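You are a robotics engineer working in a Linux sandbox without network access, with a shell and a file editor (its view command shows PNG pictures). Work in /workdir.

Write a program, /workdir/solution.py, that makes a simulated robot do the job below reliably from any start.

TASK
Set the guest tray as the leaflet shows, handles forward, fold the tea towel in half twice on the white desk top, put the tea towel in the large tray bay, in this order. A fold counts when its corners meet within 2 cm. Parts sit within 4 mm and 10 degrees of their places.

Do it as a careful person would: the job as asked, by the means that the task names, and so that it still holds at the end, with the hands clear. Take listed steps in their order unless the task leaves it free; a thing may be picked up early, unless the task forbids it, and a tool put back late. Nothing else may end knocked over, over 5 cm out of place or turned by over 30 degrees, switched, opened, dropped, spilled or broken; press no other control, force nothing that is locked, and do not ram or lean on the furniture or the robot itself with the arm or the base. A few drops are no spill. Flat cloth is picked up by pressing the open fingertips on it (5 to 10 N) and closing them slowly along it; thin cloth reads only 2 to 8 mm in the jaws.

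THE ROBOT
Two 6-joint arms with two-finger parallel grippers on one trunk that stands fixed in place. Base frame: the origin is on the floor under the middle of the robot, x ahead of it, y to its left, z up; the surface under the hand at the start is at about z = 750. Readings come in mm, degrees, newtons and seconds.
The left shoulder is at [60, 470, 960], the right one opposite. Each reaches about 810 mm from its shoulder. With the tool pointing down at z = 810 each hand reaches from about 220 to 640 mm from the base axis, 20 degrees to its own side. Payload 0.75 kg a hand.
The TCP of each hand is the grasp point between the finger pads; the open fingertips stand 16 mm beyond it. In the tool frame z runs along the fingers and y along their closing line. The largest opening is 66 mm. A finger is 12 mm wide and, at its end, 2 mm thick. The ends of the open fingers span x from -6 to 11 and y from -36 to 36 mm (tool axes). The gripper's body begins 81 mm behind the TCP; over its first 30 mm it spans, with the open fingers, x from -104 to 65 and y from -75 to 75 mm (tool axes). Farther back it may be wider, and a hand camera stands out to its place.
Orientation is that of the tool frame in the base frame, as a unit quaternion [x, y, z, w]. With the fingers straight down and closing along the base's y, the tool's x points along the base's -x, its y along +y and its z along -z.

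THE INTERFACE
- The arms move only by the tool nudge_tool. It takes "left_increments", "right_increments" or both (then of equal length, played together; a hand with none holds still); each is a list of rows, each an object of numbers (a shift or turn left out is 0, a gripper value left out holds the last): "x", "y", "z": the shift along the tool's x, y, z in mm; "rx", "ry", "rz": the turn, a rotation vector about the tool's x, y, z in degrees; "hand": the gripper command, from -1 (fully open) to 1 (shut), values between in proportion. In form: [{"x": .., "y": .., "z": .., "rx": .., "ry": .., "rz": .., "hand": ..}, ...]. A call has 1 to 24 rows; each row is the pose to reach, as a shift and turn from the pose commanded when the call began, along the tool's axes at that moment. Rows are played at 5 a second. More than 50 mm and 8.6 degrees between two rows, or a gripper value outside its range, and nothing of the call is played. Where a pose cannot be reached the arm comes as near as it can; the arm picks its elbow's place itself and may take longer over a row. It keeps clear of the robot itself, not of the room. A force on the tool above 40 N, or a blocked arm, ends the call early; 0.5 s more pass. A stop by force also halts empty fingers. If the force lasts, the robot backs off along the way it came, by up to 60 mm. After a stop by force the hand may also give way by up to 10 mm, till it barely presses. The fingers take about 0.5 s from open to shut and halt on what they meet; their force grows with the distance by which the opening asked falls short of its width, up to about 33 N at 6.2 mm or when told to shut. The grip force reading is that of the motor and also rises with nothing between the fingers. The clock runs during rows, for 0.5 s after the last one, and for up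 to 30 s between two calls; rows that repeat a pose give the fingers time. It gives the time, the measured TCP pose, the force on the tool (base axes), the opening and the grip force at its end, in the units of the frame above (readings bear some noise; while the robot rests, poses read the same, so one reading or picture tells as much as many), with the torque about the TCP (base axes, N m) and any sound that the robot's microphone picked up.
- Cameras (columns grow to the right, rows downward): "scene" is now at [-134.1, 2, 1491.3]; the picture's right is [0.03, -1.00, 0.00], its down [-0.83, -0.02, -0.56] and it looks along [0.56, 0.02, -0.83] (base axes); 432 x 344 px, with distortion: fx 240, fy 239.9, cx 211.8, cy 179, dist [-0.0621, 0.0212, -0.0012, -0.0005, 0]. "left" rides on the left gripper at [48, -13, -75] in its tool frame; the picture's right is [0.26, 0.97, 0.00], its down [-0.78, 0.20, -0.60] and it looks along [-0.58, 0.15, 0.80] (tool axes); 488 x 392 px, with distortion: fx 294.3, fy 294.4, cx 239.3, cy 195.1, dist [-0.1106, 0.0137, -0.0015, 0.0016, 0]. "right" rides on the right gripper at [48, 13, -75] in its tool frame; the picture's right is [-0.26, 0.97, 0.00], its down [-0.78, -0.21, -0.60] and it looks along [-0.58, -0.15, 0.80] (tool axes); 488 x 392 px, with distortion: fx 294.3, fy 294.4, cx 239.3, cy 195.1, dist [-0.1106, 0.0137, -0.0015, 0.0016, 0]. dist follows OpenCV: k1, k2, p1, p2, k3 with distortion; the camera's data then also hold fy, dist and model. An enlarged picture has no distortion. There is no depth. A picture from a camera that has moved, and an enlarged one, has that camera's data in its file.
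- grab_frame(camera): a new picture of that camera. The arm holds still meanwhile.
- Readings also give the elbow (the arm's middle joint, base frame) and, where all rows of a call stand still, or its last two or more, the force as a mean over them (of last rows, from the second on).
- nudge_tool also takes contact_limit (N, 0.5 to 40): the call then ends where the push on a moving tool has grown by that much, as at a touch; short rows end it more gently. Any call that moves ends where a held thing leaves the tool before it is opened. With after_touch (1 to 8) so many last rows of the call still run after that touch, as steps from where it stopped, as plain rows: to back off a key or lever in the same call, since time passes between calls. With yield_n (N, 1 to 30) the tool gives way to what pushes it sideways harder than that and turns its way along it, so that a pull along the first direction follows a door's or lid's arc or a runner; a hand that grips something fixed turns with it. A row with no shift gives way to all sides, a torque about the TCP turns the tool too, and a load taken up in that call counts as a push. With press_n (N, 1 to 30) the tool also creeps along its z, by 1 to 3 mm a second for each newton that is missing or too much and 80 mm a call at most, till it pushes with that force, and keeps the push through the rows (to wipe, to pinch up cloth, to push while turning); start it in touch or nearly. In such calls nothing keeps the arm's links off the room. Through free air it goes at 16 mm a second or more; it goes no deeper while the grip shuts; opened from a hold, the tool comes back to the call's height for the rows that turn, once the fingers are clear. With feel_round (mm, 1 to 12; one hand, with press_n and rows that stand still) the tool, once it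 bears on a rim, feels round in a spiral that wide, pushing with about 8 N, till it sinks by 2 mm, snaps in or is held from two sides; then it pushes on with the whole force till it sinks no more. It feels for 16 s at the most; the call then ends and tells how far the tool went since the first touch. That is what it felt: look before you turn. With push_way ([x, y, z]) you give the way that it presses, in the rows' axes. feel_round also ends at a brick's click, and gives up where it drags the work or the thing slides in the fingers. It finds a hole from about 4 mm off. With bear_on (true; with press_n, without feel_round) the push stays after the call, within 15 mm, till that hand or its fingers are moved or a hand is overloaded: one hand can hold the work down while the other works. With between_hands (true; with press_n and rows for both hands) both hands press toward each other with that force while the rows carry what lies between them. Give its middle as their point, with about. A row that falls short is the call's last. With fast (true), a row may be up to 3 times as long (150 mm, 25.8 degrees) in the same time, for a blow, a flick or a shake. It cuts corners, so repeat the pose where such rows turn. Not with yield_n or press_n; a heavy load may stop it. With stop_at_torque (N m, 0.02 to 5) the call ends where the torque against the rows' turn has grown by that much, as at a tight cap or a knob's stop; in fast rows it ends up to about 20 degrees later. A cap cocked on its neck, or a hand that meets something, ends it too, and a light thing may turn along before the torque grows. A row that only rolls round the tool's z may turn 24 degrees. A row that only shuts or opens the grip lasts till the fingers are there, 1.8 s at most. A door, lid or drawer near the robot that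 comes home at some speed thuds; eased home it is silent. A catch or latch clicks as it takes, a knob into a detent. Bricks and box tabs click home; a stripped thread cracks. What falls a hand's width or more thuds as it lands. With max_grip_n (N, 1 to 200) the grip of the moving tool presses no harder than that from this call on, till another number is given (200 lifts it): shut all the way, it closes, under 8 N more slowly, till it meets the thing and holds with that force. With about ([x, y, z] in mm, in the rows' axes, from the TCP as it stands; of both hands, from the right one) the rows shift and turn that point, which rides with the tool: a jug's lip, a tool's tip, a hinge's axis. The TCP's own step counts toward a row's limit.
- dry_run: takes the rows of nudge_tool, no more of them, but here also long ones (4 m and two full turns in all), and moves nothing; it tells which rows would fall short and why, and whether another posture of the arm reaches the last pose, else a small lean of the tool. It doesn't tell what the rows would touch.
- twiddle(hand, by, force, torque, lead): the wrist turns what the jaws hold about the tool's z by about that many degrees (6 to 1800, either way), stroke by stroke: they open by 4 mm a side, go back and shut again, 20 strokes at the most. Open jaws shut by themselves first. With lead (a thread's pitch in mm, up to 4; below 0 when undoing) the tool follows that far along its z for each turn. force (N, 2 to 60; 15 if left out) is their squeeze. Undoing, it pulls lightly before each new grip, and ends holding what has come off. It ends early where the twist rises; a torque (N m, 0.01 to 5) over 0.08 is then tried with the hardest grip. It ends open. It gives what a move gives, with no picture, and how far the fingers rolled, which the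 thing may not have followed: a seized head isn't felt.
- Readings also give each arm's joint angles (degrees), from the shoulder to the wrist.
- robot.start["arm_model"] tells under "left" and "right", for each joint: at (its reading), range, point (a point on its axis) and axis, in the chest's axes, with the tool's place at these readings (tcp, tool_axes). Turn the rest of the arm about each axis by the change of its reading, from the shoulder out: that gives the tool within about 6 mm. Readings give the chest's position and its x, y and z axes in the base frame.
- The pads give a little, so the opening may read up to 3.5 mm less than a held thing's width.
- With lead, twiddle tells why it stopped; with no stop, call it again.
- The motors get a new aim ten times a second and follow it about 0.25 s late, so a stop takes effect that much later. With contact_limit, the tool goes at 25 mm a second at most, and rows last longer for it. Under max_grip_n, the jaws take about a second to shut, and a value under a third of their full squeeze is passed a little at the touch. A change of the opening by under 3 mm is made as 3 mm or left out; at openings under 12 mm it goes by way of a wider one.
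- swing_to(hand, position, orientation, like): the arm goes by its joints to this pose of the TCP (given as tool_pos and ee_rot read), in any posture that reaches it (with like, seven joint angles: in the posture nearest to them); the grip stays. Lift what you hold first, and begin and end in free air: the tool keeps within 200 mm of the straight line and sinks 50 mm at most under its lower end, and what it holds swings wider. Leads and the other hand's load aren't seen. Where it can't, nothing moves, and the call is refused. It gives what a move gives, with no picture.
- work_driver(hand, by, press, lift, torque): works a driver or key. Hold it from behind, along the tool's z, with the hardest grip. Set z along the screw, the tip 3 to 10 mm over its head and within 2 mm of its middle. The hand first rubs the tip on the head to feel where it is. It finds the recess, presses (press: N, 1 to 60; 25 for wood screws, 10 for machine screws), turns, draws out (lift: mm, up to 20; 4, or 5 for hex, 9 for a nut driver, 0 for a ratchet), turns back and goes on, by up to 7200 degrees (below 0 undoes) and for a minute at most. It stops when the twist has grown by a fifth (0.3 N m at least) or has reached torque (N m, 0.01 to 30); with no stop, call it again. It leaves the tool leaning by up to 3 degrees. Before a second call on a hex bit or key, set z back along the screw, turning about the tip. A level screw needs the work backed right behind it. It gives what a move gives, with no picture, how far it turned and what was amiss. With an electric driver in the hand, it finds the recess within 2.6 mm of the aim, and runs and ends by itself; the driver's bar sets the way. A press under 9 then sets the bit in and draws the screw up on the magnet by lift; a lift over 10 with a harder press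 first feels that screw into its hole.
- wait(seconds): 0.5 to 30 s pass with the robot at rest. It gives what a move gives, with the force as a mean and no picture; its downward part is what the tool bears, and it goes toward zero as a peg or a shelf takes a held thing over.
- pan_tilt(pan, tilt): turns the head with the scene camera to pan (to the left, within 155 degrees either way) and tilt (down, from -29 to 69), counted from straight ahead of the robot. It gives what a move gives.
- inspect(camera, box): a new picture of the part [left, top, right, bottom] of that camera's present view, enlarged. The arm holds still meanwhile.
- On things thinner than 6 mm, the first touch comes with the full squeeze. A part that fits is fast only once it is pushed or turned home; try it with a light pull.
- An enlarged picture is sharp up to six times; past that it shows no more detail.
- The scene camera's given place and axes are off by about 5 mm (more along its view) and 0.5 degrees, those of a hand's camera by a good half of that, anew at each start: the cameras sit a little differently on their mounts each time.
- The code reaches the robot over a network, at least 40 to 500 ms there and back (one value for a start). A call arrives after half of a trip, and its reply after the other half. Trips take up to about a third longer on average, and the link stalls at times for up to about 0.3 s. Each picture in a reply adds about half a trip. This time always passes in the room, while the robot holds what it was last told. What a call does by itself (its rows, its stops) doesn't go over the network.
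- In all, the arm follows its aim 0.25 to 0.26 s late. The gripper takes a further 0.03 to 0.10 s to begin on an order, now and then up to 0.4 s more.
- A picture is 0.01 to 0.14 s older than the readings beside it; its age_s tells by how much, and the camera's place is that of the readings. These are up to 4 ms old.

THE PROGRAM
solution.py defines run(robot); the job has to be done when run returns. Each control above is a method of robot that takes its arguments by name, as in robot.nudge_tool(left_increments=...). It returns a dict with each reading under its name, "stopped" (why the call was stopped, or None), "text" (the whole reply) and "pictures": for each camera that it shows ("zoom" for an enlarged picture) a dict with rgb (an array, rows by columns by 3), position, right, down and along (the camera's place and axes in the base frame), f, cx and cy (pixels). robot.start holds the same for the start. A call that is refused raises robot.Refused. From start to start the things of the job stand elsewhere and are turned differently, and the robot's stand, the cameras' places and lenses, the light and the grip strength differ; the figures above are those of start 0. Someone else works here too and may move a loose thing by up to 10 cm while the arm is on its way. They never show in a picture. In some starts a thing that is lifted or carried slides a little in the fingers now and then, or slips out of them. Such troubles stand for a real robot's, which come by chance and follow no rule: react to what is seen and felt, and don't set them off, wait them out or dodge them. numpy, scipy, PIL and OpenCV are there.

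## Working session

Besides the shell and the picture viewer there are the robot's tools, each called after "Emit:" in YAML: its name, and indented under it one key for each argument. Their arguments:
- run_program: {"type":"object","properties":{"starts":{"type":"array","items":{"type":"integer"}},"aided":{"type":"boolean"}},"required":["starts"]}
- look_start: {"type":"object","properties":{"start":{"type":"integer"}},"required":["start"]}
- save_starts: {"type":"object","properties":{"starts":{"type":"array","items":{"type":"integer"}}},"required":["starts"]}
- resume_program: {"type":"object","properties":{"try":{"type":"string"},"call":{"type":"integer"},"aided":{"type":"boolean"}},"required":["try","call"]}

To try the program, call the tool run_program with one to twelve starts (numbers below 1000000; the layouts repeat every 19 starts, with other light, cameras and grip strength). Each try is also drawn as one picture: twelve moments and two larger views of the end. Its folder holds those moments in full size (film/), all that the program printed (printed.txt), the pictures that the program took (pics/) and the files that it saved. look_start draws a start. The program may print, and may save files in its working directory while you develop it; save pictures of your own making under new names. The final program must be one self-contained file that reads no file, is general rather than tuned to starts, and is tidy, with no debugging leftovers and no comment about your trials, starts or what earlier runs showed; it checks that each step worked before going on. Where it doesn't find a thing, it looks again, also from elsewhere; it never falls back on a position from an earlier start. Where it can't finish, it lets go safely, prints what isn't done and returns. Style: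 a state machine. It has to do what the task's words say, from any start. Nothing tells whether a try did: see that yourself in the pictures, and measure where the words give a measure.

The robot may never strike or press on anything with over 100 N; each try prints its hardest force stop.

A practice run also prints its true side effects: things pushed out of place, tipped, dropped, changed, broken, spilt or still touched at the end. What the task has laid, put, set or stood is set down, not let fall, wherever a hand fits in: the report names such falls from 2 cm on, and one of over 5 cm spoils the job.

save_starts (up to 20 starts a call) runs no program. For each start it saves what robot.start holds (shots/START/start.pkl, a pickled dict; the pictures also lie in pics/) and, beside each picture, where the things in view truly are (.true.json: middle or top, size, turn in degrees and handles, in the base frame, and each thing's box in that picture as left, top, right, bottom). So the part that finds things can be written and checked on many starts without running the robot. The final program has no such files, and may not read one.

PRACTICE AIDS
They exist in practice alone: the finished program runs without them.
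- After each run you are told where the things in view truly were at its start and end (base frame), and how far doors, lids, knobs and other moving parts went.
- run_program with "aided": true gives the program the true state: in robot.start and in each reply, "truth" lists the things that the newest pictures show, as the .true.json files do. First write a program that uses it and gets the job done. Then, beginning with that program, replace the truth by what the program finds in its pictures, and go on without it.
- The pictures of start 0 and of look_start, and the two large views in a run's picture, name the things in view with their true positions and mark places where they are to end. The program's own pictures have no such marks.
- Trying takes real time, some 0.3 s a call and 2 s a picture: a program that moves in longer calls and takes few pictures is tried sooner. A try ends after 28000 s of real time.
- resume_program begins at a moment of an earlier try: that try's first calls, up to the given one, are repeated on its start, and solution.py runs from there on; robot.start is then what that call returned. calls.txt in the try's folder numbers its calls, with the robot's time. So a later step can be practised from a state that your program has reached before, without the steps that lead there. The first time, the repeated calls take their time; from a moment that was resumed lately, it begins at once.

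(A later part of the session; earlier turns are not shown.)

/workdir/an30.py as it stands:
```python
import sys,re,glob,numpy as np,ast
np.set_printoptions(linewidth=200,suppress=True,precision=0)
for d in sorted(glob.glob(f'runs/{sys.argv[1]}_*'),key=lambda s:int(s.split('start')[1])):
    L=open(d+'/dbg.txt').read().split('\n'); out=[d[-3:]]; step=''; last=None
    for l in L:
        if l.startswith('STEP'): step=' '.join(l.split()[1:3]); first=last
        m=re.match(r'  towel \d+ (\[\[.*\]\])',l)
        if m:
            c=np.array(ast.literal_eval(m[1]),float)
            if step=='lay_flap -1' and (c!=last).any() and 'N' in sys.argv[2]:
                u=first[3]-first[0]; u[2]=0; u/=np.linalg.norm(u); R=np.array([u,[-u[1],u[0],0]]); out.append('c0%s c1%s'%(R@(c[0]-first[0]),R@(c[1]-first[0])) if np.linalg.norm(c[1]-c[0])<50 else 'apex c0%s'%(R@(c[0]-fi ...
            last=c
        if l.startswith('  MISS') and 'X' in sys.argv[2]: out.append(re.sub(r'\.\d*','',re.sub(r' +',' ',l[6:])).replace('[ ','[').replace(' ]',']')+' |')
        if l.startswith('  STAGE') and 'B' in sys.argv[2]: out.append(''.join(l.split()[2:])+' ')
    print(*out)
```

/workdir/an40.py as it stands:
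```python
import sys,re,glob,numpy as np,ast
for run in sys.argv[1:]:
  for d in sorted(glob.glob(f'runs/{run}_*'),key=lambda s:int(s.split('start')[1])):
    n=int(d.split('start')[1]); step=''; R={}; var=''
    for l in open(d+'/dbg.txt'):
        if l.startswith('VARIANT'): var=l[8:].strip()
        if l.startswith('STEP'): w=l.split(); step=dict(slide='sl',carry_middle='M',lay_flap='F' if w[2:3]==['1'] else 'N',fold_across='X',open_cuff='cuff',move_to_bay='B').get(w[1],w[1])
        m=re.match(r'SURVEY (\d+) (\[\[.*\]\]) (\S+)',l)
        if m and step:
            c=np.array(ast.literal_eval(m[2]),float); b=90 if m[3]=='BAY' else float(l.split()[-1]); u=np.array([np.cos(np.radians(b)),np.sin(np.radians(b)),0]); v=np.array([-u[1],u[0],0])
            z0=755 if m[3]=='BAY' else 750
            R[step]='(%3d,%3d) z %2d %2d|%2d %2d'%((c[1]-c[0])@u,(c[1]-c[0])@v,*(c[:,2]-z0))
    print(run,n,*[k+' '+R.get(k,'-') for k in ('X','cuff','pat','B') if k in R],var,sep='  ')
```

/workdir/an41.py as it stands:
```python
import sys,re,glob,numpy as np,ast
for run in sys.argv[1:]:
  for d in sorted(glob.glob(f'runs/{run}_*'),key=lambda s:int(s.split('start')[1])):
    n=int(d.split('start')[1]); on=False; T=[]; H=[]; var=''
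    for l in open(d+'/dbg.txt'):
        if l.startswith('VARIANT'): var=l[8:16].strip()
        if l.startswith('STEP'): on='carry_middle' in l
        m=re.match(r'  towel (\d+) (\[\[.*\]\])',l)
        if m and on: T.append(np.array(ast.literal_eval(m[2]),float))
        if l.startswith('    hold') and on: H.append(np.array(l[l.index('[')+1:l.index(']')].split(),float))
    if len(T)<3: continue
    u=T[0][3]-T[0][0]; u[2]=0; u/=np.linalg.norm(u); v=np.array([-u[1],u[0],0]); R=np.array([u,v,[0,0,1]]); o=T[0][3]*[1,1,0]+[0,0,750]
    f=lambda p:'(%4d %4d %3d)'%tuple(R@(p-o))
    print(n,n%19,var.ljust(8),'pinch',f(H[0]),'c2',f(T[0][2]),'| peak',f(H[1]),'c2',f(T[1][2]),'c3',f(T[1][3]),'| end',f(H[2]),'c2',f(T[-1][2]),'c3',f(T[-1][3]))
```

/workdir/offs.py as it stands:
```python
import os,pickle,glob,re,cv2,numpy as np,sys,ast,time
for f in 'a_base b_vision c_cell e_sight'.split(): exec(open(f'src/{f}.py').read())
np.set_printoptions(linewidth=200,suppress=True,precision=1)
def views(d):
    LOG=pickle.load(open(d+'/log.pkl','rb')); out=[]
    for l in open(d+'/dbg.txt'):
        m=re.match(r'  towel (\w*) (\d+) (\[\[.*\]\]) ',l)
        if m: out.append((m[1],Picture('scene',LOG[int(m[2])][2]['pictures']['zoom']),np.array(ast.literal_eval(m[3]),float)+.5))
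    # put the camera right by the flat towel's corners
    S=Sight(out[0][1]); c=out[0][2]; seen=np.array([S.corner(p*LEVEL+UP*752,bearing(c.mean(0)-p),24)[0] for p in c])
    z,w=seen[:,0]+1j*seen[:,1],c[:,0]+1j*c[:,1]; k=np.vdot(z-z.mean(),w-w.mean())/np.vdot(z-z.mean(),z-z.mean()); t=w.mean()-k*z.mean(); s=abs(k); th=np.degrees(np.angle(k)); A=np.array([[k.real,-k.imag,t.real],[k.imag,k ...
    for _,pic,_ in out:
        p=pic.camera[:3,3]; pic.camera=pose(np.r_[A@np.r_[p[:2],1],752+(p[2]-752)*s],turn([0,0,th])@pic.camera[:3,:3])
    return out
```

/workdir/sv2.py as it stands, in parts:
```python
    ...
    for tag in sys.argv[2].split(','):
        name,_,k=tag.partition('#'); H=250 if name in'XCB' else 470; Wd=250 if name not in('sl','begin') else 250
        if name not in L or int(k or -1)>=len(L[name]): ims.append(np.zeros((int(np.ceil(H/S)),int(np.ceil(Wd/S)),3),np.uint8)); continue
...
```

Emit:
run_program:
  starts: [555,552,557,563,564,559,561,562,558,554,566,553]
  aided: true

```text
start 555: the program ran to its end; ended at 348 s after 136 calls; force stops 0; side effects: none; picture: runs/042_start555/film.png
truly, at the start (base frame, mm): guest tray middle [408.0, 18.0, 760.0], turned -93.0 degrees; red cup holder middle [521.0, -428.0, 770.0], turned -84.0 degrees; small white cup middle [294.0, -300.0, 786.0], turned -90.0 degrees; yellow cup holder middle [350.0, -421.0, 770.0], turned 107.0 degrees; small white cup middle [386.0, -288.0, 786.0], turned -80.0 degrees; green cup holder middle [540.0, -195.0, 776.0], turned -180.0 degrees; small white cup middle [696.0, -331.0, 780.0], turned -74.0 degrees; blue cup holder middle [376.0, -195.0, 776.0], turned -180.0 degrees; small white cup middle [485.0, -294.0, 786.0], turned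 -11.0 degrees; tea towel middle [503.0, 400.0, 751.0], its own corners [[328.0, 583.0, 752.0], [271.0, 293.0, 751.0], [681.0, 217.0, 754.0], [733.0, 509.0, 752.0]], 99% lying open; white desk top top [507.0, 35.0, 750.0], turned -90.0 degrees; large tray bay top [354.0, 21.0, 755.0], turned -93.0 degrees; cup board middle [414.0, -250.0, 753.0], turned -90.0 degrees; tray leaflet middle [703.0, -58.0, 883.0], turned -89.0 degrees
truly, at the end (base frame, mm): guest tray middle [408.0, 18.0, 760.0], turned -93.0 degrees; red cup holder middle [521.0, -428.0, 770.0], turned -84.0 degrees; small white cup middle [294.0, -300.0, 786.0], turned -90.0 degrees; yellow cup holder middle [350.0, -421.0, 770.0], turned 107.0 degrees; small white cup middle [386.0, -288.0, 786.0], turned -80.0 degrees; green cup holder middle [540.0, -195.0, 776.0], turned -180.0 degrees; small white cup middle [696.0, -331.0, 780.0], turned -74.0 degrees; blue cup holder middle [376.0, -195.0, 776.0], turned -180.0 degrees; small white cup middle [485.0, -294.0, 786.0], turned -11.0 degrees; tea towel middle [354.0, 24.0, 762.0], its own corners [[279.0, 116.0, 768.0], [288.0, 121.0, 756.0], [289.0, 119.0, 759.0], [297.0, 136.0, 756.0]], 24% lying open; white desk top top [507.0, 35.0, 750.0], turned -90.0 degrees; large tray bay top [354.0, 21.0, 755.0], turned -93.0 degrees; cup board middle [414.0, -250.0, 753.0], turned -90.0 degrees
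lay_far_flap: the left arm was stopped: stopped in row 4 (left hand): the held thing left the tool; 
All done.
gap 27
real 1746 cpu 9

start 552: the program ran to its end; ended at 342 s after 145 calls; force stops 0; side effects: none; picture: runs/042_start552/film.png
truly, at the start (base frame, mm): guest tray middle [415.0, 36.0, 760.0], turned -87.0 degrees; red cup holder middle [460.0, -414.0, 770.0], turned 89.0 degrees; small white cup middle [322.0, -282.0, 786.0], turned -82.0 degrees; yellow cup holder middle [599.0, -400.0, 770.0], turned -87.0 degrees; small white cup middle [362.0, -413.0, 780.0], turned -138.0 degrees; green cup holder middle [540.0, -195.0, 776.0], turned 180.0 degrees; small white cup middle [484.0, -293.0, 786.0], turned 28.0 degrees; blue cup holder middle [376.0, -195.0, 776.0], turned 180.0 degrees; small white cup middle [460.0, -173.0, 786.0], turned 16.0 degrees; tea towel middle [515.0, 358.0, 751.0], its own corners [[315.0, 513.0, 752.0], [301.0, 219.0, 751.0], [718.0, 202.0, 754.0], [727.0, 500.0, 752.0]], 99% lying open; white desk top top [507.0, 34.0, 750.0], turned -90.0 degrees; large tray bay top [361.0, 33.0, 755.0], turned -87.0 degrees; cup board middle [414.0, -250.0, 753.0], turned -90.0 degrees; tray leaflet middle [702.0, -59.0, 883.0], turned -88.0 degrees
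truly, at the end (base frame, mm): guest tray middle [415.0, 36.0, 760.0], turned -87.0 degrees; red cup holder middle [460.0, -414.0, 770.0], turned 89.0 degrees; small white cup middle [322.0, -282.0, 786.0], turned -82.0 degrees; yellow cup holder middle [599.0, -400.0, 770.0], turned -87.0 degrees; small white cup middle [362.0, -413.0, 780.0], turned -138.0 degrees; green cup holder middle [540.0, -195.0, 776.0], turned 180.0 degrees; small white cup middle [484.0, -293.0, 786.0], turned 28.0 degrees; blue cup holder middle [376.0, -195.0, 776.0], turned 180.0 degrees; small white cup middle [460.0, -173.0, 786.0], turned 16.0 degrees; tea towel middle [360.0, 27.0, 760.0], its own corners [[279.0, 121.0, 770.0], [283.0, 123.0, 756.0], [279.0, 112.0, 758.0], [280.0, 112.0, 756.0]], 25% lying open; white desk top top [507.0, 34.0, 750.0], turned -90.0 degrees; large tray bay top [361.0, 33.0, 755.0], turned -87.0 degrees; cup board middle [414.0, -250.0, 753.0], turned -90.0 degrees
All done.
gap 12
real 1559 cpu 9

start 557: the program ran to its end; ended at 332 s after 137 calls; force stops 0; side effects: none; picture: runs/042_start557/film.png
truly, at the start (base frame, mm): guest tray middle [364.0, -30.0, 760.0], turned -90.0 degrees; red cup holder middle [281.0, -451.0, 770.0], turned 72.0 degrees; small white cup middle [244.0, -350.0, 786.0], turned -90.0 degrees; yellow cup holder middle [244.0, -245.0, 776.0], turned 180.0 degrees; small white cup middle [384.0, -339.0, 786.0], turned 169.0 degrees; green cup holder middle [439.0, -239.0, 776.0], turned 54.0 degrees; small white cup middle [450.0, -468.0, 780.0], turned 2.0 degrees; blue cup holder middle [326.0, -245.0, 776.0], turned 180.0 degrees; small white cup middle [666.0, -360.0, 780.0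], turned -66.0 degrees; tea towel middle [487.0, 371.0, 751.0], its own corners [[303.0, 545.0, 752.0], [260.0, 253.0, 751.0], [673.0, 196.0, 754.0], [712.0, 491.0, 752.0]], 99% lying open; white desk top top [457.0, -16.0, 750.0], turned -90.0 degrees; large tray bay top [309.0, -30.0, 755.0], turned -90.0 degrees; cup board middle [364.0, -300.0, 753.0], turned -90.0 degrees; tray leaflet middle [648.0, -92.0, 883.0], turned -88.0 degrees
truly, at the end (base frame, mm): guest tray middle [364.0, -30.0, 760.0], turned -90.0 degrees; red cup holder middle [281.0, -451.0, 770.0], turned 72.0 degrees; small white cup middle [244.0, -350.0, 786.0], turned -90.0 degrees; yellow cup holder middle [244.0, -245.0, 776.0], turned 180.0 degrees; small white cup middle [384.0, -339.0, 786.0], turned 169.0 degrees; green cup holder middle [439.0, -239.0, 776.0], turned 54.0 degrees; small white cup middle [450.0, -468.0, 780.0], turned 2.0 degrees; blue cup holder middle [326.0, -245.0, 776.0], turned 180.0 degrees; small white cup middle [666.0, -360.0, 780.0], turned -66.0 degrees; tea towel middle [307.0, -27.0, 760.0], its own corners [[231.0, 74.0, 765.0], [232.0, 76.0, 756.0], [234.0, 65.0, 758.0], [234.0, 64.0, 756.0]], 25% lying open; white desk top top [457.0, -16.0, 750.0], turned -90.0 degrees; large tray bay top [309.0, -30.0, 755.0], turned -90.0 degrees; cup board middle [364.0, -300.0, 753.0], turned -90.0 degrees
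All done.
gap 12
real 1810 cpu 10

start 563: the program ran to its end; ended at 281 s after 119 calls; force stops 0; side effects: none; picture: runs/042_start563/film.png
truly, at the start (base frame, mm): guest tray middle [403.0, 24.0, 760.0], turned -91.0 degrees; red cup holder middle [435.0, -192.0, 776.0], turned -179.0 degrees; small white cup middle [292.0, -403.0, 780.0], turned 45.0 degrees; yellow cup holder middle [271.0, -194.0, 776.0], turned -179.0 degrees; small white cup middle [394.0, -293.0, 786.0], turned -80.0 degrees; green cup holder middle [517.0, -191.0, 776.0], turned -179.0 degrees; small white cup middle [459.0, -427.0, 780.0], turned -161.0 degrees; blue cup holder middle [353.0, -193.0, 776.0], turned -179.0 degrees; small white cup middle [497.0, -279.0, 786.0], turned 87.0 degrees; tea towel middle [527.0, 429.0, 751.0], its own corners [[290.0, 517.0, 752.0], [364.0, 232.0, 751.0], [767.0, 341.0, 754.0], [686.0, 628.0, 752.0]], 99% lying open; white desk top top [507.0, 34.0, 750.0], turned -90.0 degrees; large tray bay top [349.0, 24.0, 755.0], turned -91.0 degrees; cup board middle [392.0, -247.0, 753.0], turned -89.0 degrees; tray leaflet middle [705.0, -74.0, 883.0], turned -92.0 degrees
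truly, at the end (base frame, mm): guest tray middle [403.0, 24.0, 760.0], turned -91.0 degrees; red cup holder middle [435.0, -192.0, 776.0], turned -179.0 degrees; small white cup middle [292.0, -403.0, 780.0], turned 45.0 degrees; yellow cup holder middle [271.0, -194.0, 776.0], turned -179.0 degrees; small white cup middle [394.0, -293.0, 786.0], turned -80.0 degrees; green cup holder middle [517.0, -191.0, 776.0], turned -179.0 degrees; small white cup middle [459.0, -427.0, 780.0], turned -161.0 degrees; blue cup holder middle [353.0, -193.0, 776.0], turned -179.0 degrees; small white cup middle [497.0, -279.0, 786.0], turned 87.0 degrees; tea towel middle [351.0, 21.0, 760.0], its own corners [[279.0, 119.0, 769.0], [284.0, 118.0, 759.0], [282.0, 119.0, 757.0], [284.0, 120.0, 756.0]], 25% lying open; white desk top top [507.0, 34.0, 750.0], turned -90.0 degrees; large tray bay top [349.0, 24.0, 755.0], turned -91.0 degrees; cup board middle [392.0, -247.0, 753.0], turned -89.0 degrees
All done.
gap 5
real 1376 cpu 8

start 564: the program ran to its end; ended at 317 s after 124 calls; force stops 0; side effects: none; picture: runs/042_start564/film.png
truly, at the start (base frame, mm): guest tray middle [413.0, 27.0, 760.0], turned -92.0 degrees; red cup holder middle [458.0, -195.0, 776.0], turned 180.0 degrees; small white cup middle [294.0, -300.0, 786.0], turned -90.0 degrees; yellow cup holder middle [294.0, -195.0, 776.0], turned 180.0 degrees; small white cup middle [324.0, -408.0, 780.0], turned -148.0 degrees; green cup holder middle [540.0, -195.0, 776.0], turned 180.0 degrees; small white cup middle [458.0, -300.0, 786.0], turned -90.0 degrees; blue cup holder middle [376.0, -195.0, 776.0], turned 180.0 degrees; small white cup middle [636.0, -386.0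, 780.0], turned -70.0 degrees; tea towel middle [498.0, 432.0, 751.0], its own corners [[302.0, 592.0, 752.0], [281.0, 298.0, 751.0], [697.0, 271.0, 754.0], [713.0, 568.0, 752.0]], 99% lying open; white desk top top [507.0, 34.0, 750.0], turned -90.0 degrees; large tray bay top [359.0, 29.0, 755.0], turned -92.0 degrees; cup board middle [414.0, -250.0, 753.0], turned -90.0 degrees; tray leaflet middle [699.0, -60.0, 883.0], turned -90.0 degrees
truly, at the end (base frame, mm): guest tray middle [413.0, 27.0, 760.0], turned -92.0 degrees; red cup holder middle [458.0, -195.0, 776.0], turned 180.0 degrees; small white cup middle [294.0, -300.0, 786.0], turned -90.0 degrees; yellow cup holder middle [294.0, -195.0, 776.0], turned 180.0 degrees; small white cup middle [324.0, -408.0, 780.0], turned -148.0 degrees; green cup holder middle [540.0, -195.0, 776.0], turned 180.0 degrees; small white cup middle [458.0, -300.0, 786.0], turned -90.0 degrees; blue cup holder middle [376.0, -195.0, 776.0], turned 180.0 degrees; small white cup middle [636.0, -386.0, 780.0], turned -70.0 degrees; tea towel middle [359.0, 37.0, 761.0], its own corners [[293.0, 141.0, 767.0], [301.0, 146.0, 756.0], [294.0, 136.0, 758.0], [285.0, 136.0, 756.0]], 25% lying open; white desk top top [507.0, 34.0, 750.0], turned -90.0 degrees; large tray bay top [359.0, 29.0, 755.0], turned -92.0 degrees; cup board middle [414.0, -250.0, 753.0], turned -90.0 degrees
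All done.
gap 19
real 1641 cpu 9

start 559: the program ran to its end; ended at 367 s after 144 calls; force stops 0; side effects: none; picture: runs/042_start559/film.png
truly, at the start (base frame, mm): guest tray middle [368.0, -18.0, 760.0], turned -87.0 degrees; red cup holder middle [415.0, -346.0, 776.0], turned -95.0 degrees; small white cup middle [249.0, -481.0, 780.0], turned 68.0 degrees; yellow cup holder middle [244.0, -245.0, 776.0], turned 180.0 degrees; small white cup middle [326.0, -350.0, 786.0], turned -90.0 degrees; green cup holder middle [456.0, -252.0, 776.0], turned 19.0 degrees; small white cup middle [334.0, -480.0, 780.0], turned -171.0 degrees; blue cup holder middle [329.0, -236.0, 776.0], turned -94.0 degrees; small white cup middle [621.0, -379.0, 780.0], turned 63.0 degrees; tea towel middle [464.0, 397.0, 751.0], its own corners [[247.0, 527.0, 752.0], [268.0, 233.0, 751.0], [684.0, 267.0, 754.0], [657.0, 563.0, 752.0]], 99% lying open; white desk top top [457.0, -16.0, 750.0], turned -90.0 degrees; large tray bay top [314.0, -20.0, 755.0], turned -87.0 degrees; cup board middle [364.0, -300.0, 753.0], turned -90.0 degrees; tray leaflet middle [651.0, -101.0, 883.0], turned -90.0 degrees
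truly, at the end (base frame, mm): guest tray middle [368.0, -18.0, 760.0], turned -87.0 degrees; red cup holder middle [415.0, -346.0, 776.0], turned -95.0 degrees; small white cup middle [249.0, -481.0, 780.0], turned 68.0 degrees; yellow cup holder middle [244.0, -245.0, 776.0], turned 180.0 degrees; small white cup middle [326.0, -350.0, 786.0], turned -90.0 degrees; green cup holder middle [456.0, -252.0, 776.0], turned 19.0 degrees; small white cup middle [334.0, -480.0, 780.0], turned -171.0 degrees; blue cup holder middle [329.0, -236.0, 776.0], turned -94.0 degrees; small white cup middle [621.0, -379.0, 780.0], turned 63.0 degrees; tea towel middle [314.0, -29.0, 759.0], its own corners [[228.0, 66.0, 766.0], [231.0, 68.0, 756.0], [234.0, 56.0, 758.0], [233.0, 55.0, 756.0]], 26% lying open; white desk top top [457.0, -16.0, 750.0], turned -90.0 degrees; large tray bay top [314.0, -20.0, 755.0], turned -87.0 degrees; cup board middle [364.0, -300.0, 753.0], turned -90.0 degrees
All done.
gap 13
real 2068 cpu 10

start 561: the program ran to its end; ended at 302 s after 121 calls; force stops 0; side effects: none; picture: runs/042_start561/film.png
truly, at the start (base frame, mm): guest tray middle [395.0, 26.0, 760.0], turned -92.0 degrees; red cup holder middle [443.0, -190.0, 776.0], turned -178.0 degrees; small white cup middle [452.0, -410.0, 780.0], turned 20.0 degrees; yellow cup holder middle [280.0, -195.0, 776.0], turned -178.0 degrees; small white cup middle [318.0, -336.0, 786.0], turned -35.0 degrees; green cup holder middle [525.0, -188.0, 776.0], turned -178.0 degrees; small white cup middle [414.0, -286.0, 786.0], turned 117.0 degrees; blue cup holder middle [362.0, -193.0, 776.0], turned -178.0 degrees; small white cup middle [599.0, -389.0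, 780.0], turned 2.0 degrees; tea towel middle [518.0, 359.0, 751.0], its own corners [[303.0, 492.0, 752.0], [320.0, 198.0, 751.0], [736.0, 225.0, 754.0], [714.0, 522.0, 752.0]], 99% lying open; white desk top top [507.0, 34.0, 750.0], turned -90.0 degrees; large tray bay top [341.0, 27.0, 755.0], turned -92.0 degrees; cup board middle [401.0, -246.0, 753.0], turned -88.0 degrees; tray leaflet middle [704.0, -74.0, 883.0], turned -89.0 degrees
truly, at the end (base frame, mm): guest tray middle [395.0, 26.0, 760.0], turned -92.0 degrees; red cup holder middle [443.0, -190.0, 776.0], turned -178.0 degrees; small white cup middle [452.0, -410.0, 780.0], turned 20.0 degrees; yellow cup holder middle [280.0, -195.0, 776.0], turned -178.0 degrees; small white cup middle [318.0, -336.0, 786.0], turned -35.0 degrees; green cup holder middle [525.0, -188.0, 776.0], turned -178.0 degrees; small white cup middle [414.0, -286.0, 786.0], turned 117.0 degrees; blue cup holder middle [362.0, -193.0, 776.0], turned -178.0 degrees; small white cup middle [599.0, -389.0, 780.0], turned 2.0 degrees; tea towel middle [344.0, 31.0, 760.0], its own corners [[265.0, 122.0, 767.0], [279.0, 122.0, 759.0], [275.0, 132.0, 758.0], [272.0, 131.0, 756.0]], 25% lying open; white desk top top [507.0, 34.0, 750.0], turned -90.0 degrees; large tray bay top [341.0, 27.0, 755.0], turned -92.0 degrees; cup board middle [401.0, -246.0, 753.0], turned -88.0 degrees
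All done.
gap 14
real 1552 cpu 8

start 562: the program ran to its end; ended at 305 s after 119 calls; force stops 0; side effects: none; picture: runs/042_start562/film.png
truly, at the start (base frame, mm): guest tray middle [399.0, 32.0, 760.0], turned -87.0 degrees; red cup holder middle [445.0, -179.0, 776.0], turned 179.0 degrees; small white cup middle [317.0, -272.0, 786.0], turned -57.0 degrees; yellow cup holder middle [281.0, -178.0, 776.0], turned 179.0 degrees; small white cup middle [348.0, -384.0, 780.0], turned 157.0 degrees; green cup holder middle [523.0, -247.0, 776.0], turned 7.0 degrees; small white cup middle [444.0, -284.0, 786.0], turned -91.0 degrees; blue cup holder middle [363.0, -179.0, 776.0], turned 179.0 degrees; small white cup middle [526.0, -342.0, 783.0], turned 169.0 degrees; tea towel middle [525.0, 413.0, 751.0], its own corners [[300.0, 528.0, 752.0], [340.0, 236.0, 751.0], [753.0, 298.0, 754.0], [707.0, 591.0, 752.0]], 99% lying open; white desk top top [507.0, 34.0, 750.0], turned -90.0 degrees; large tray bay top [345.0, 29.0, 755.0], turned -87.0 degrees; cup board middle [401.0, -234.0, 753.0], turned -91.0 degrees; tray leaflet middle [702.0, -35.0, 883.0], turned -88.0 degrees
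truly, at the end (base frame, mm): guest tray middle [399.0, 32.0, 760.0], turned -87.0 degrees; red cup holder middle [445.0, -179.0, 776.0], turned 179.0 degrees; small white cup middle [317.0, -272.0, 786.0], turned -57.0 degrees; yellow cup holder middle [281.0, -178.0, 776.0], turned 179.0 degrees; small white cup middle [348.0, -384.0, 780.0], turned 157.0 degrees; green cup holder middle [523.0, -247.0, 776.0], turned 7.0 degrees; small white cup middle [444.0, -284.0, 786.0], turned -91.0 degrees; blue cup holder middle [363.0, -179.0, 776.0], turned 179.0 degrees; small white cup middle [526.0, -342.0, 783.0], turned 169.0 degrees; tea towel middle [345.0, 23.0, 760.0], its own corners [[258.0, 107.0, 770.0], [266.0, 114.0, 756.0], [261.0, 105.0, 759.0], [270.0, 113.0, 756.0]], 25% lying open; white desk top top [507.0, 34.0, 750.0], turned -90.0 degrees; large tray bay top [345.0, 29.0, 755.0], turned -87.0 degrees; cup board middle [401.0, -234.0, 753.0], turned -91.0 degrees
All done.
gap 13
real 1586 cpu 8

start 558: the program ran to its end; ended at 368 s after 138 calls; force stops 0; side effects: none; picture: runs/042_start558/film.png
truly, at the start (base frame, mm): guest tray middle [400.0, 49.0, 760.0], turned -93.0 degrees; red cup holder middle [450.0, -175.0, 776.0], turned 179.0 degrees; small white cup middle [455.0, -429.0, 780.0], turned 83.0 degrees; yellow cup holder middle [287.0, -172.0, 776.0], turned 179.0 degrees; small white cup middle [458.0, -267.0, 786.0], turned -6.0 degrees; green cup holder middle [643.0, -411.0, 770.0], turned 89.0 degrees; small white cup middle [542.0, -251.0, 786.0], turned 152.0 degrees; blue cup holder middle [365.0, -169.0, 776.0], turned 9.0 degrees; small white cup middle [546.0, -170.0, 786.0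], turned -87.0 degrees; tea towel middle [496.0, 405.0, 751.0], its own corners [[340.0, 605.0, 752.0], [253.0, 323.0, 751.0], [653.0, 204.0, 754.0], [735.0, 490.0, 752.0]], 99% lying open; white desk top top [507.0, 34.0, 750.0], turned -90.0 degrees; large tray bay top [346.0, 52.0, 755.0], turned -93.0 degrees; cup board middle [405.0, -229.0, 753.0], turned -91.0 degrees; tray leaflet middle [705.0, -51.0, 883.0], turned -89.0 degrees
truly, at the end (base frame, mm): guest tray middle [400.0, 49.0, 760.0], turned -93.0 degrees; red cup holder middle [450.0, -175.0, 776.0], turned 179.0 degrees; small white cup middle [455.0, -429.0, 780.0], turned 83.0 degrees; yellow cup holder middle [287.0, -172.0, 776.0], turned 179.0 degrees; small white cup middle [458.0, -267.0, 786.0], turned -6.0 degrees; green cup holder middle [643.0, -411.0, 770.0], turned 89.0 degrees; small white cup middle [542.0, -251.0, 786.0], turned 152.0 degrees; blue cup holder middle [365.0, -169.0, 776.0], turned 9.0 degrees; small white cup middle [546.0, -170.0, 786.0], turned -87.0 degrees; tea towel middle [348.0, 46.0, 761.0], its own corners [[271.0, 146.0, 764.0], [278.0, 152.0, 756.0], [278.0, 131.0, 761.0], [280.0, 141.0, 756.0]], 25% lying open; white desk top top [507.0, 34.0, 750.0], turned -90.0 degrees; large tray bay top [346.0, 52.0, 755.0], turned -93.0 degrees; cup board middle [405.0, -229.0, 753.0], turned -91.0 degrees
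All done.
gap 21
real 1790 cpu 10

start 554: the program ran to its end; ended at 336 s after 120 calls; force stops 0; side effects: none; picture: runs/042_start554/film.png
truly, at the start (base frame, mm): guest tray middle [401.0, 16.0, 760.0], turned -89.0 degrees; red cup holder middle [472.0, -419.0, 770.0], turned -106.0 degrees; small white cup middle [294.0, -300.0, 786.0], turned -90.0 degrees; yellow cup holder middle [294.0, -195.0, 776.0], turned 180.0 degrees; small white cup middle [460.0, -302.0, 786.0], turned -69.0 degrees; green cup holder middle [478.0, -196.0, 776.0], turned 119.0 degrees; small white cup middle [674.0, -350.0, 780.0], turned 1.0 degrees; blue cup holder middle [376.0, -195.0, 776.0], turned 180.0 degrees; small white cup middle [540.0, -300.0, 786.0], turned -90.0 degrees; tea towel middle [502.0, 405.0, 751.0], its own corners [[327.0, 587.0, 752.0], [270.0, 297.0, 751.0], [680.0, 222.0, 754.0], [732.0, 515.0, 752.0]], 99% lying open; white desk top top [507.0, 34.0, 750.0], turned -90.0 degrees; large tray bay top [346.0, 15.0, 755.0], turned -89.0 degrees; cup board middle [414.0, -250.0, 753.0], turned -90.0 degrees; tray leaflet middle [704.0, -37.0, 883.0], turned -88.0 degrees
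truly, at the end (base frame, mm): guest tray middle [401.0, 16.0, 760.0], turned -89.0 degrees; red cup holder middle [472.0, -419.0, 770.0], turned -106.0 degrees; small white cup middle [294.0, -300.0, 786.0], turned -90.0 degrees; yellow cup holder middle [294.0, -195.0, 776.0], turned 180.0 degrees; small white cup middle [460.0, -302.0, 786.0], turned -69.0 degrees; green cup holder middle [478.0, -196.0, 776.0], turned 119.0 degrees; small white cup middle [674.0, -350.0, 780.0], turned 1.0 degrees; blue cup holder middle [376.0, -195.0, 776.0], turned 180.0 degrees; small white cup middle [540.0, -300.0, 786.0], turned -90.0 degrees; tea towel middle [345.0, 12.0, 760.0], its own corners [[267.0, 105.0, 772.0], [278.0, 108.0, 757.0], [270.0, 106.0, 758.0], [269.0, 106.0, 756.0]], 24% lying open; white desk top top [507.0, 34.0, 750.0], turned -90.0 degrees; large tray bay top [346.0, 15.0, 755.0], turned -89.0 degrees; cup board middle [414.0, -250.0, 753.0], turned -90.0 degrees
All done.
gap 11
real 1679 cpu 8

start 566: the program ran to its end; ended at 313 s after 120 calls; force stops 0; side effects: none; picture: runs/042_start566/film.png
truly, at the start (base frame, mm): guest tray middle [403.0, 18.0, 760.0], turned -89.0 degrees; red cup holder middle [458.0, -195.0, 776.0], turned 180.0 degrees; small white cup middle [485.0, -422.0, 780.0], turned -79.0 degrees; yellow cup holder middle [294.0, -195.0, 776.0], turned 180.0 degrees; small white cup middle [355.0, -329.0, 786.0], turned 89.0 degrees; green cup holder middle [540.0, -195.0, 776.0], turned 180.0 degrees; small white cup middle [458.0, -300.0, 786.0], turned -90.0 degrees; blue cup holder middle [376.0, -195.0, 776.0], turned 180.0 degrees; small white cup middle [540.0, -300.0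, 786.0], turned -90.0 degrees; tea towel middle [546.0, 355.0, 751.0], its own corners [[322.0, 473.0, 752.0], [360.0, 180.0, 751.0], [773.0, 237.0, 754.0], [729.0, 531.0, 752.0]], 99% lying open; white desk top top [507.0, 34.0, 750.0], turned -90.0 degrees; large tray bay top [348.0, 17.0, 755.0], turned -89.0 degrees; cup board middle [414.0, -250.0, 753.0], turned -90.0 degrees; tray leaflet middle [703.0, -64.0, 883.0], turned -90.0 degrees
truly, at the end (base frame, mm): guest tray middle [403.0, 18.0, 760.0], turned -89.0 degrees; red cup holder middle [458.0, -195.0, 776.0], turned 180.0 degrees; small white cup middle [485.0, -422.0, 780.0], turned -79.0 degrees; yellow cup holder middle [294.0, -195.0, 776.0], turned 180.0 degrees; small white cup middle [355.0, -329.0, 786.0], turned 89.0 degrees; green cup holder middle [540.0, -195.0, 776.0], turned 180.0 degrees; small white cup middle [458.0, -300.0, 786.0], turned -90.0 degrees; blue cup holder middle [376.0, -195.0, 776.0], turned 180.0 degrees; small white cup middle [540.0, -300.0, 786.0], turned -90.0 degrees; tea towel middle [350.0, 14.0, 760.0], its own corners [[271.0, 109.0, 764.0], [281.0, 110.0, 756.0], [277.0, 108.0, 758.0], [272.0, 107.0, 756.0]], 25% lying open; white desk top top [507.0, 34.0, 750.0], turned -90.0 degrees; large tray bay top [348.0, 17.0, 755.0], turned -89.0 degrees; cup board middle [414.0, -250.0, 753.0], turned -90.0 degrees
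All done.
gap 10
real 1581 cpu 8

start 553: the program ran to its end; ended at 310 s after 123 calls; force stops 0; side effects: none; picture: runs/042_start553/film.png
truly, at the start (base frame, mm): guest tray middle [408.0, 26.0, 760.0], turned -93.0 degrees; red cup holder middle [467.0, -189.0, 776.0], turned -179.0 degrees; small white cup middle [305.0, -298.0, 786.0], turned -89.0 degrees; yellow cup holder middle [303.0, -193.0, 776.0], turned -179.0 degrees; small white cup middle [296.0, -388.0, 780.0], turned -143.0 degrees; green cup holder middle [467.0, -397.0, 770.0], turned -1.0 degrees; small white cup middle [583.0, -402.0, 780.0], turned 150.0 degrees; blue cup holder middle [385.0, -191.0, 776.0], turned -179.0 degrees; small white cup middle [386.0, -290.0, 786.0], turned -3.0 degrees; tea towel middle [519.0, 411.0, 751.0], its own corners [[313.0, 558.0, 752.0], [311.0, 263.0, 751.0], [728.0, 264.0, 754.0], [725.0, 561.0, 752.0]], 99% lying open; white desk top top [507.0, 34.0, 750.0], turned -90.0 degrees; large tray bay top [353.0, 29.0, 755.0], turned -93.0 degrees; cup board middle [424.0, -245.0, 753.0], turned -89.0 degrees; tray leaflet middle [699.0, -60.0, 883.0], turned -90.0 degrees
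truly, at the end (base frame, mm): guest tray middle [408.0, 26.0, 760.0], turned -93.0 degrees; red cup holder middle [467.0, -189.0, 776.0], turned -179.0 degrees; small white cup middle [305.0, -298.0, 786.0], turned -89.0 degrees; yellow cup holder middle [303.0, -193.0, 776.0], turned -179.0 degrees; small white cup middle [296.0, -388.0, 780.0], turned -143.0 degrees; green cup holder middle [467.0, -397.0, 770.0], turned -1.0 degrees; small white cup middle [583.0, -402.0, 780.0], turned 150.0 degrees; blue cup holder middle [385.0, -191.0, 776.0], turned -179.0 degrees; small white cup middle [386.0, -290.0, 786.0], turned -3.0 degrees; tea towel middle [353.0, 25.0, 760.0], its own corners [[282.0, 130.0, 766.0], [288.0, 125.0, 756.0], [289.0, 121.0, 759.0], [288.0, 121.0, 756.0]], 26% lying open; white desk top top [507.0, 34.0, 750.0], turned -90.0 degrees; large tray bay top [353.0, 29.0, 755.0], turned -93.0 degrees; cup board middle [424.0, -245.0, 753.0], turned -89.0 degrees
All done.
gap 11
real 1692 cpu 9
```

```bash
cd /workdir; python3 cmp4.py 042; python3 an40.py 042; python3 an30.py 042 X
```

```text
552/1 26 P 22 | M/1.9 (142,-211)(-158,-179) N/1.9 (10,-10) F/1.6 (16,-7)(3,-2) X/3.2 (3,-7)(7,-9)(1,0)=10/23 cuff (6,-5)(7,-9)(1,0)=10/21 cuff (6,-4)(7,-8)(1,0)=10/21 cuff (6,-5)(7,-9)(1,0)=10/21 pat (10,-2)(8,-7)(1,0)=10/15 B/5.4 (9,1)(11,-3)(0,1)=11/16
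553/2 34 P 22 | M/2.2 (140,-214)(-159,-183) N/1.9 (12,-9) F/2.4 (18,-6)(-6,-8) X/3.5 (17,2)(4,-1)(1,-4)=17/19 pat (17,1)(7,-1)(1,-3)=17/19 B/6.2 (9,6)(4,0)(0,-1)=11/14
554/3 17 P 22 | M/2.0 (140,-214)(-160,-184) N/1.6 (11,-12) F/1.6 (13,-11)(3,-3) X/2.8 (-2,0)(2,-9)(0,-1)=9/23 pat (2,0)(2,-9)(-1,-2)=9/17 B/4.4 (-1,2)(2,-9)(0,-1)=11/18
555/4 17 P 0 | M/1.9 (143,-212)(-163,-182) N/2.4 (9,-14) F/2.4 !slip (9,-14)(-165,-184) F/1.9 (14,-10)(-5,-2) X/2.9 (-5,5)(-2,-2)(-3,-1)=8/20 pat (-6,6)(-1,-1)(-3,-1)=8/15 B/4.4 (-20,18)(-15,9)(-17,8)=26/29
557/6 34 P 0 | M/2.0 (139,-212)(-160,-181) N/1.7 (8,-11) F/1.7 (13,-8)(2,-2) X/5.1 (-67,-34)(10,-2)(1,-2)=83/83 cuff (19,3)(10,-2)(1,-2)=19/20 pat (20,4)(11,-2)(2,-1)=20/20 B/6.1 (10,3)(12,2)(1,0)=12/13
558/7 34 P 0 | M/2.5 (141,-215)(-159,-183) N/2.5 (12,-13) F/1.9 (14,-12)(-4,-11) X/3.2 (7,-4)(15,-7)(-2,-5)=16/32 cuff (17,4)(13,-5)(-2,-2)=19/20 pat (14,5)(12,-5)(-2,-2)=17/17 B/4.9 (5,9)(11,2)(-10,2)=21/21
559/8 34 P 22 | sl 412x298/1.00 M/2.0 (142,-215)(-157,-180) N/1.7 (12,-7) F/2.0 (13,-8)(3,-3) X/4.3 (16,-1)(7,-7)(1,-3)=16/17 pat (15,0)(7,-7)(2,-2)=15/16 B/6.3 (11,5)(13,2)(1,-1)=13/15
561/10 17 P 0 | M/2.2 (142,-212)(-167,-186) N/2.6 (11,-11) F/2.2 (18,-6)(0,-7) X/4.4 (7,-4)(-2,-8)(1,-4)=9/17 pat (7,-2)(-1,-7)(2,-4)=9/12 B/4.4 (-9,7)(-9,-7)(1,-3)=14/16
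562/11 26 P 22 | M/1.9 (139,-211)(-168,-182) N/1.8 (9,-6) F/1.8 (10,-6)(-5,0) X/3.1 (2,0)(6,-3)(-3,4)=10/18 pat (4,2)(6,-2)(-2,5)=10/13 B/4.7 (-6,12)(1,4)(-8,9)=13/19
563/12 17 P 22 | M/2.2 (140,-210)(-154,-179) N/2.2 (11,-4) F/1.8 (14,-2)(5,0) X/3.3 (-3,0)(1,0)(1,1)=4/20 pat (1,2)(1,0)(2,1)=2/12 B/7.7 (-1,5)(-2,0)(-1,2)=5/13
564/13 26 P 0 | M/2.0 (153,-206)(-179,-165) N/1.7 (6,-15) F/2.0 (13,-10)(3,-9) X/3.4 (22,-12)(14,-20)(4,-9)=25/26 pat (22,-12)(13,-21)(4,-9)=25/25 B/8.0 (5,-8)(10,-16)(0,-9)=18/18
566/15 26 P 0 | M/2.0 (138,-212)(-154,-185) N/1.9 (11,-8) F/2.0 (15,-6)(2,-8) X/3.6 (14,-4)(6,-9)(2,-6)=14/15 pat (12,-5)(5,-11)(2,-6)=13/13 B/4.1 (2,1)(3,-9)(1,-5)=10/12
042  552  X (  3, -1) z 23  1| 2  1  cuff (  0, -3) z 21  1| 2  1  pat ( -2, -5) z 13  1| 2  1  B (  2, -4) z 15  1| 3  1  26 P 22
042  553  X (-12, -2) z 10  2| 7  1  pat ( -9, -1) z 10  1| 4  1  B ( -5, -6) z 11  1| 4  1  34 P 22
042  554  X (  3, -8) z 23  1| 3  1  pat (  0, -9) z 16  1| 3  1  B (  3,-11) z 17  2| 3  1  17 P 22
042  555  X (  3, -7) z 20  4| 3  1  pat (  5, -6) z 14  3| 5  1  B (  5, -9) z 13  1| 4  1  17 P 0
042  557  X ( 77, 31) z  6  1| 3  1  cuff ( -9, -5) z  8  1| 3  1  pat ( -9, -5) z  6  1| 3  1  B (  2,  0) z 10  1| 3  1  34 P 0
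042  558  X (  7, -3) z 32  8|10  1  cuff ( -3, -8) z 13  1| 7  1  pat ( -1,-10) z 10  1| 7  1  B (  6, -7) z  9  1| 6  1  34 P 0
042  559  X ( -8, -6) z  8  1| 2  1  pat ( -7, -7) z  7  1| 2  1  B (  2, -3) z 11  1| 3  1  34 P 22
042  561  X ( -8, -4) z 17  4| 3  1  pat ( -8, -5) z 11  4| 2  1  B (  0,-14) z 12  4| 3  1  17 P 0
042  562  X (  3, -2) z 19  1| 5  1  pat (  1, -4) z 14  1| 5  1  B (  7, -8) z 15  1| 4  1  26 P 22
042  563  X (  4,  0) z 21  4| 2  1  pat (  0, -1) z 13  4| 2  1  B (  0, -5) z 14  4| 2  1  17 P 22
042  564  X ( -8, -7) z  9  1| 2  1  pat ( -8, -8) z  6  1| 2  1  B (  5, -8) z 12  1| 3  1  26 P 0
042  566  X ( -8, -4) z  7  1| 2  1  pat ( -7, -5) z  5  1| 2  1  B (  1,-10) z  9  1| 3  1  26 P 0
552  [-2 1] drag 0 c3 [-1 -6] |
553  [24 -2] drag 0 c3 [7 -3] |  [8 1] drag 0 c3 [7 -2] |
554  [-6 4] drag 0 c3 [-3 -1] |
555  [-4 3] drag 0 c3 [3 -10] |
557  [21 -4] drag 0 c3 [-2 1] |  [8 3] drag 0 c3 [-2 1] |
558  [15 -4] drag 0 c3 [8 -9] |  [9 -3] drag 0 c3 [7 -8] |
559  [23 -8] drag 0 c3 [-2 -0] |  [1 11] drag 0 c3 [-1 -0] |  [3 3] drag 0 c3 [-2 -0] |
561  [-2 1] drag 0 c3 [1 0] |
562  [-3 2] drag 0 c3 [5 -8] |
563  [-8 7] drag 0 c3 [6 1] |
564  [3 8] drag 0 c3 [-6 -5] |  [7 0] drag 0 c3 [-7 -4] |
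566  [6 -6] drag 0 c3 [1 -2] |
```

```bash
cd /workdir; sed -i "s/H=250 if name in'XCB' else 470/H=250 if name in('X','C','B','pat') else 470/" sv2.py; S=1.5 python3 sv2.py 042 N,F,pat,B 555 558 561 562 564 553 552 566; python3 an39.py 042 | head -12;  python3 an41.py 042
```

```text
042 552 1 c2-c3 [ 3. -2.] drag [4. 1.] c2-old c3 [ 7. -0.] pinch-c2 [6. 6.] flap [-155. -182.] [ 16.   4.  -8. -19.]
042 553 2 c2-c3 [-6. -8.] drag [5. 1.] c2-old c3 [-1. -7.] pinch-c2 [10.  7.] flap [-155. -188.] [ 24.  14.  -8. -19.]
042 554 3 c2-c3 [ 3. -3.] drag [6. 0.] c2-old c3 [ 9. -3.] pinch-c2 [ 3. 10.] flap [-156. -187.] [ 16.   5.  -6. -17.]
042 555 4 c2-c3 [-5. -2.] drag [12.  2.] c2-old c3 [ 7. -0.] pinch-c2 [6. 9.] flap [-165. -184.] [ 19.  16.  -6. -19.]
042 557 6 c2-c3 [ 2. -2.] drag [9. 4.] c2-old c3 [12.  2.] pinch-c2 [ 6. 16.] flap [-156. -186.] [ 17.   5.  -5. -13.]
042 558 7 c2-c3 [ -4. -11.] drag [6. 2.] c2-old c3 [ 2. -9.] pinch-c2 [ 8. 13.] flap [-155. -187.] [ 19.  14.  -7. -14.]
042 559 8 c2-c3 [ 3. -3.] drag [10.  8.] c2-old c3 [13.  5.] pinch-c2 [ 9. 10.] flap [-154. -183.] [ 20.   4.  -3. -13.]
042 561 10 c2-c3 [-0. -7.] drag [5. 1.] c2-old c3 [ 5. -6.] pinch-c2 [ 7. 10.] flap [-164. -188.] [ 22.  12.  -6. -20.]
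042 562 11 c2-c3 [-5. -0.] drag [ 6. -1.] c2-old c3 [ 1. -1.] pinch-c2 [9. 8.] flap [-166. -184.] [ 18.  13. -10. -17.]
042 563 12 c2-c3 [ 5. -0.] drag [4. 0.] c2-old c3 [ 9. -0.] pinch-c2 [ 7. 12.] flap [-152. -181.] [ 18.   1.  -4. -19.]
042 564 13 c2-c3 [ 3. -9.] drag [5. 3.] c2-old c3 [ 7. -6.] pinch-c2 [ 7. 13.] flap [-176. -172.] [ 20.   4.  -6. -12.]
042 566 15 c2-c3 [ 2. -8.] drag [3. 2.] c2-old c3 [ 6. -6.] pinch-c2 [7. 7.] flap [-151. -190.] [ 20.   9.  -8. -20.]
552 1 26 P 22  pinch (-179 -279   0) c2 (   2 -298   4) | peak (-184 -138 148) c2 (-153 -200   1) c3 (   4   -5   2) | end (-190  -11   6) c2 (-155 -181   4) c3 (   4   -4   2)
553 2 34 P 22  pinch (-185 -280   0) c2 (   2 -298   4) | peak (-193 -141 148) c2 (-153 -205   1) c3 (   3   -5   2) | end (-194  -13   7) c2 (-158 -185   3) c3 (   3   -4   2)
554 3 17 P 22  pinch (-179 -280   0) c2 (   2 -297   4) | peak (-186 -144 149) c2 (-155 -202   1) c3 (   3   -6   2) | end (-186  -15   5) c2 (-159 -187   4) c3 (   3   -5   2)
555 4 17 P 0   pinch (-176 -282   0) c2 (   2 -297   4) | peak (-184 -140 149) c2 (-156 -202   1) c3 (   4   -6   2) | end (-181  -12   6) c2 (-161 -184   4) c3 (   4   -5   2)
557 6 34 P 0   pinch (-179 -283   1) c2 (   1 -297   4) | peak (-186 -141 149) c2 (-155 -200   1) c3 (   3   -4   2) | end (-187  -14   6) c2 (-159 -182   3) c3 (   2   -2   2)
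558 7 34 P 0   pinch (-186 -276   0) c2 (   1 -298   4) | peak (-193 -139 149) c2 (-156 -201   1) c3 (   2   -6   2) | end (-197  -11   6) c2 (-157 -186   4) c3 (   3   -5   2)
559 8 34 P 22  pinch (-180 -281   1) c2 (   3 -298   4) | peak (-184 -142 148) c2 (-150 -198   1) c3 (   3   -4   2) | end (-184  -16   6) c2 (-154 -182   5) c3 (   3   -3   2)
561 10 17 P 0   pinch (-182 -282   0) c2 (   0 -298   4) | peak (-188 -143 145) c2 (-148 -221   1) c3 (   2   -4   2) | end (-189  -14   7) c2 (-165 -188   4) c3 (   2   -4   2)
562 11 26 P 22  pinch (-186 -279   1) c2 (   0 -298   4) | peak (-189 -139 147) c2 (-155 -206   1) c3 (   2   -3   2) | end (-193  -13   7) c2 (-167 -184   3) c3 (   2   -3   2)
563 12 17 P 22  pinch (-187 -285   1) c2 (   1 -297   4) | peak (-191 -144 147) c2 (-149 -202   1) c3 (   3   -3   2) | end (-193  -16   8) c2 (-152 -180   4) c3 (   3   -2   2)
564 13 26 P 0   pinch (-173 -274   0) c2 (  -7 -298   4) | peak (-182 -135 149) c2 (-183 -190   1) c3 (   0  -20   2) | end (-185   -6   7) c2 (-185 -176   4) c3 (   0  -20   2)
566 15 26 P 0   pinch (-182 -277   0) c2 (   0 -297   4) | peak (-190 -137 144) c2 (-149 -207   1) c3 (   3   -5   2) | end (-186  -13   6) c2 (-153 -188   4) c3 (   2   -4   2)
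```

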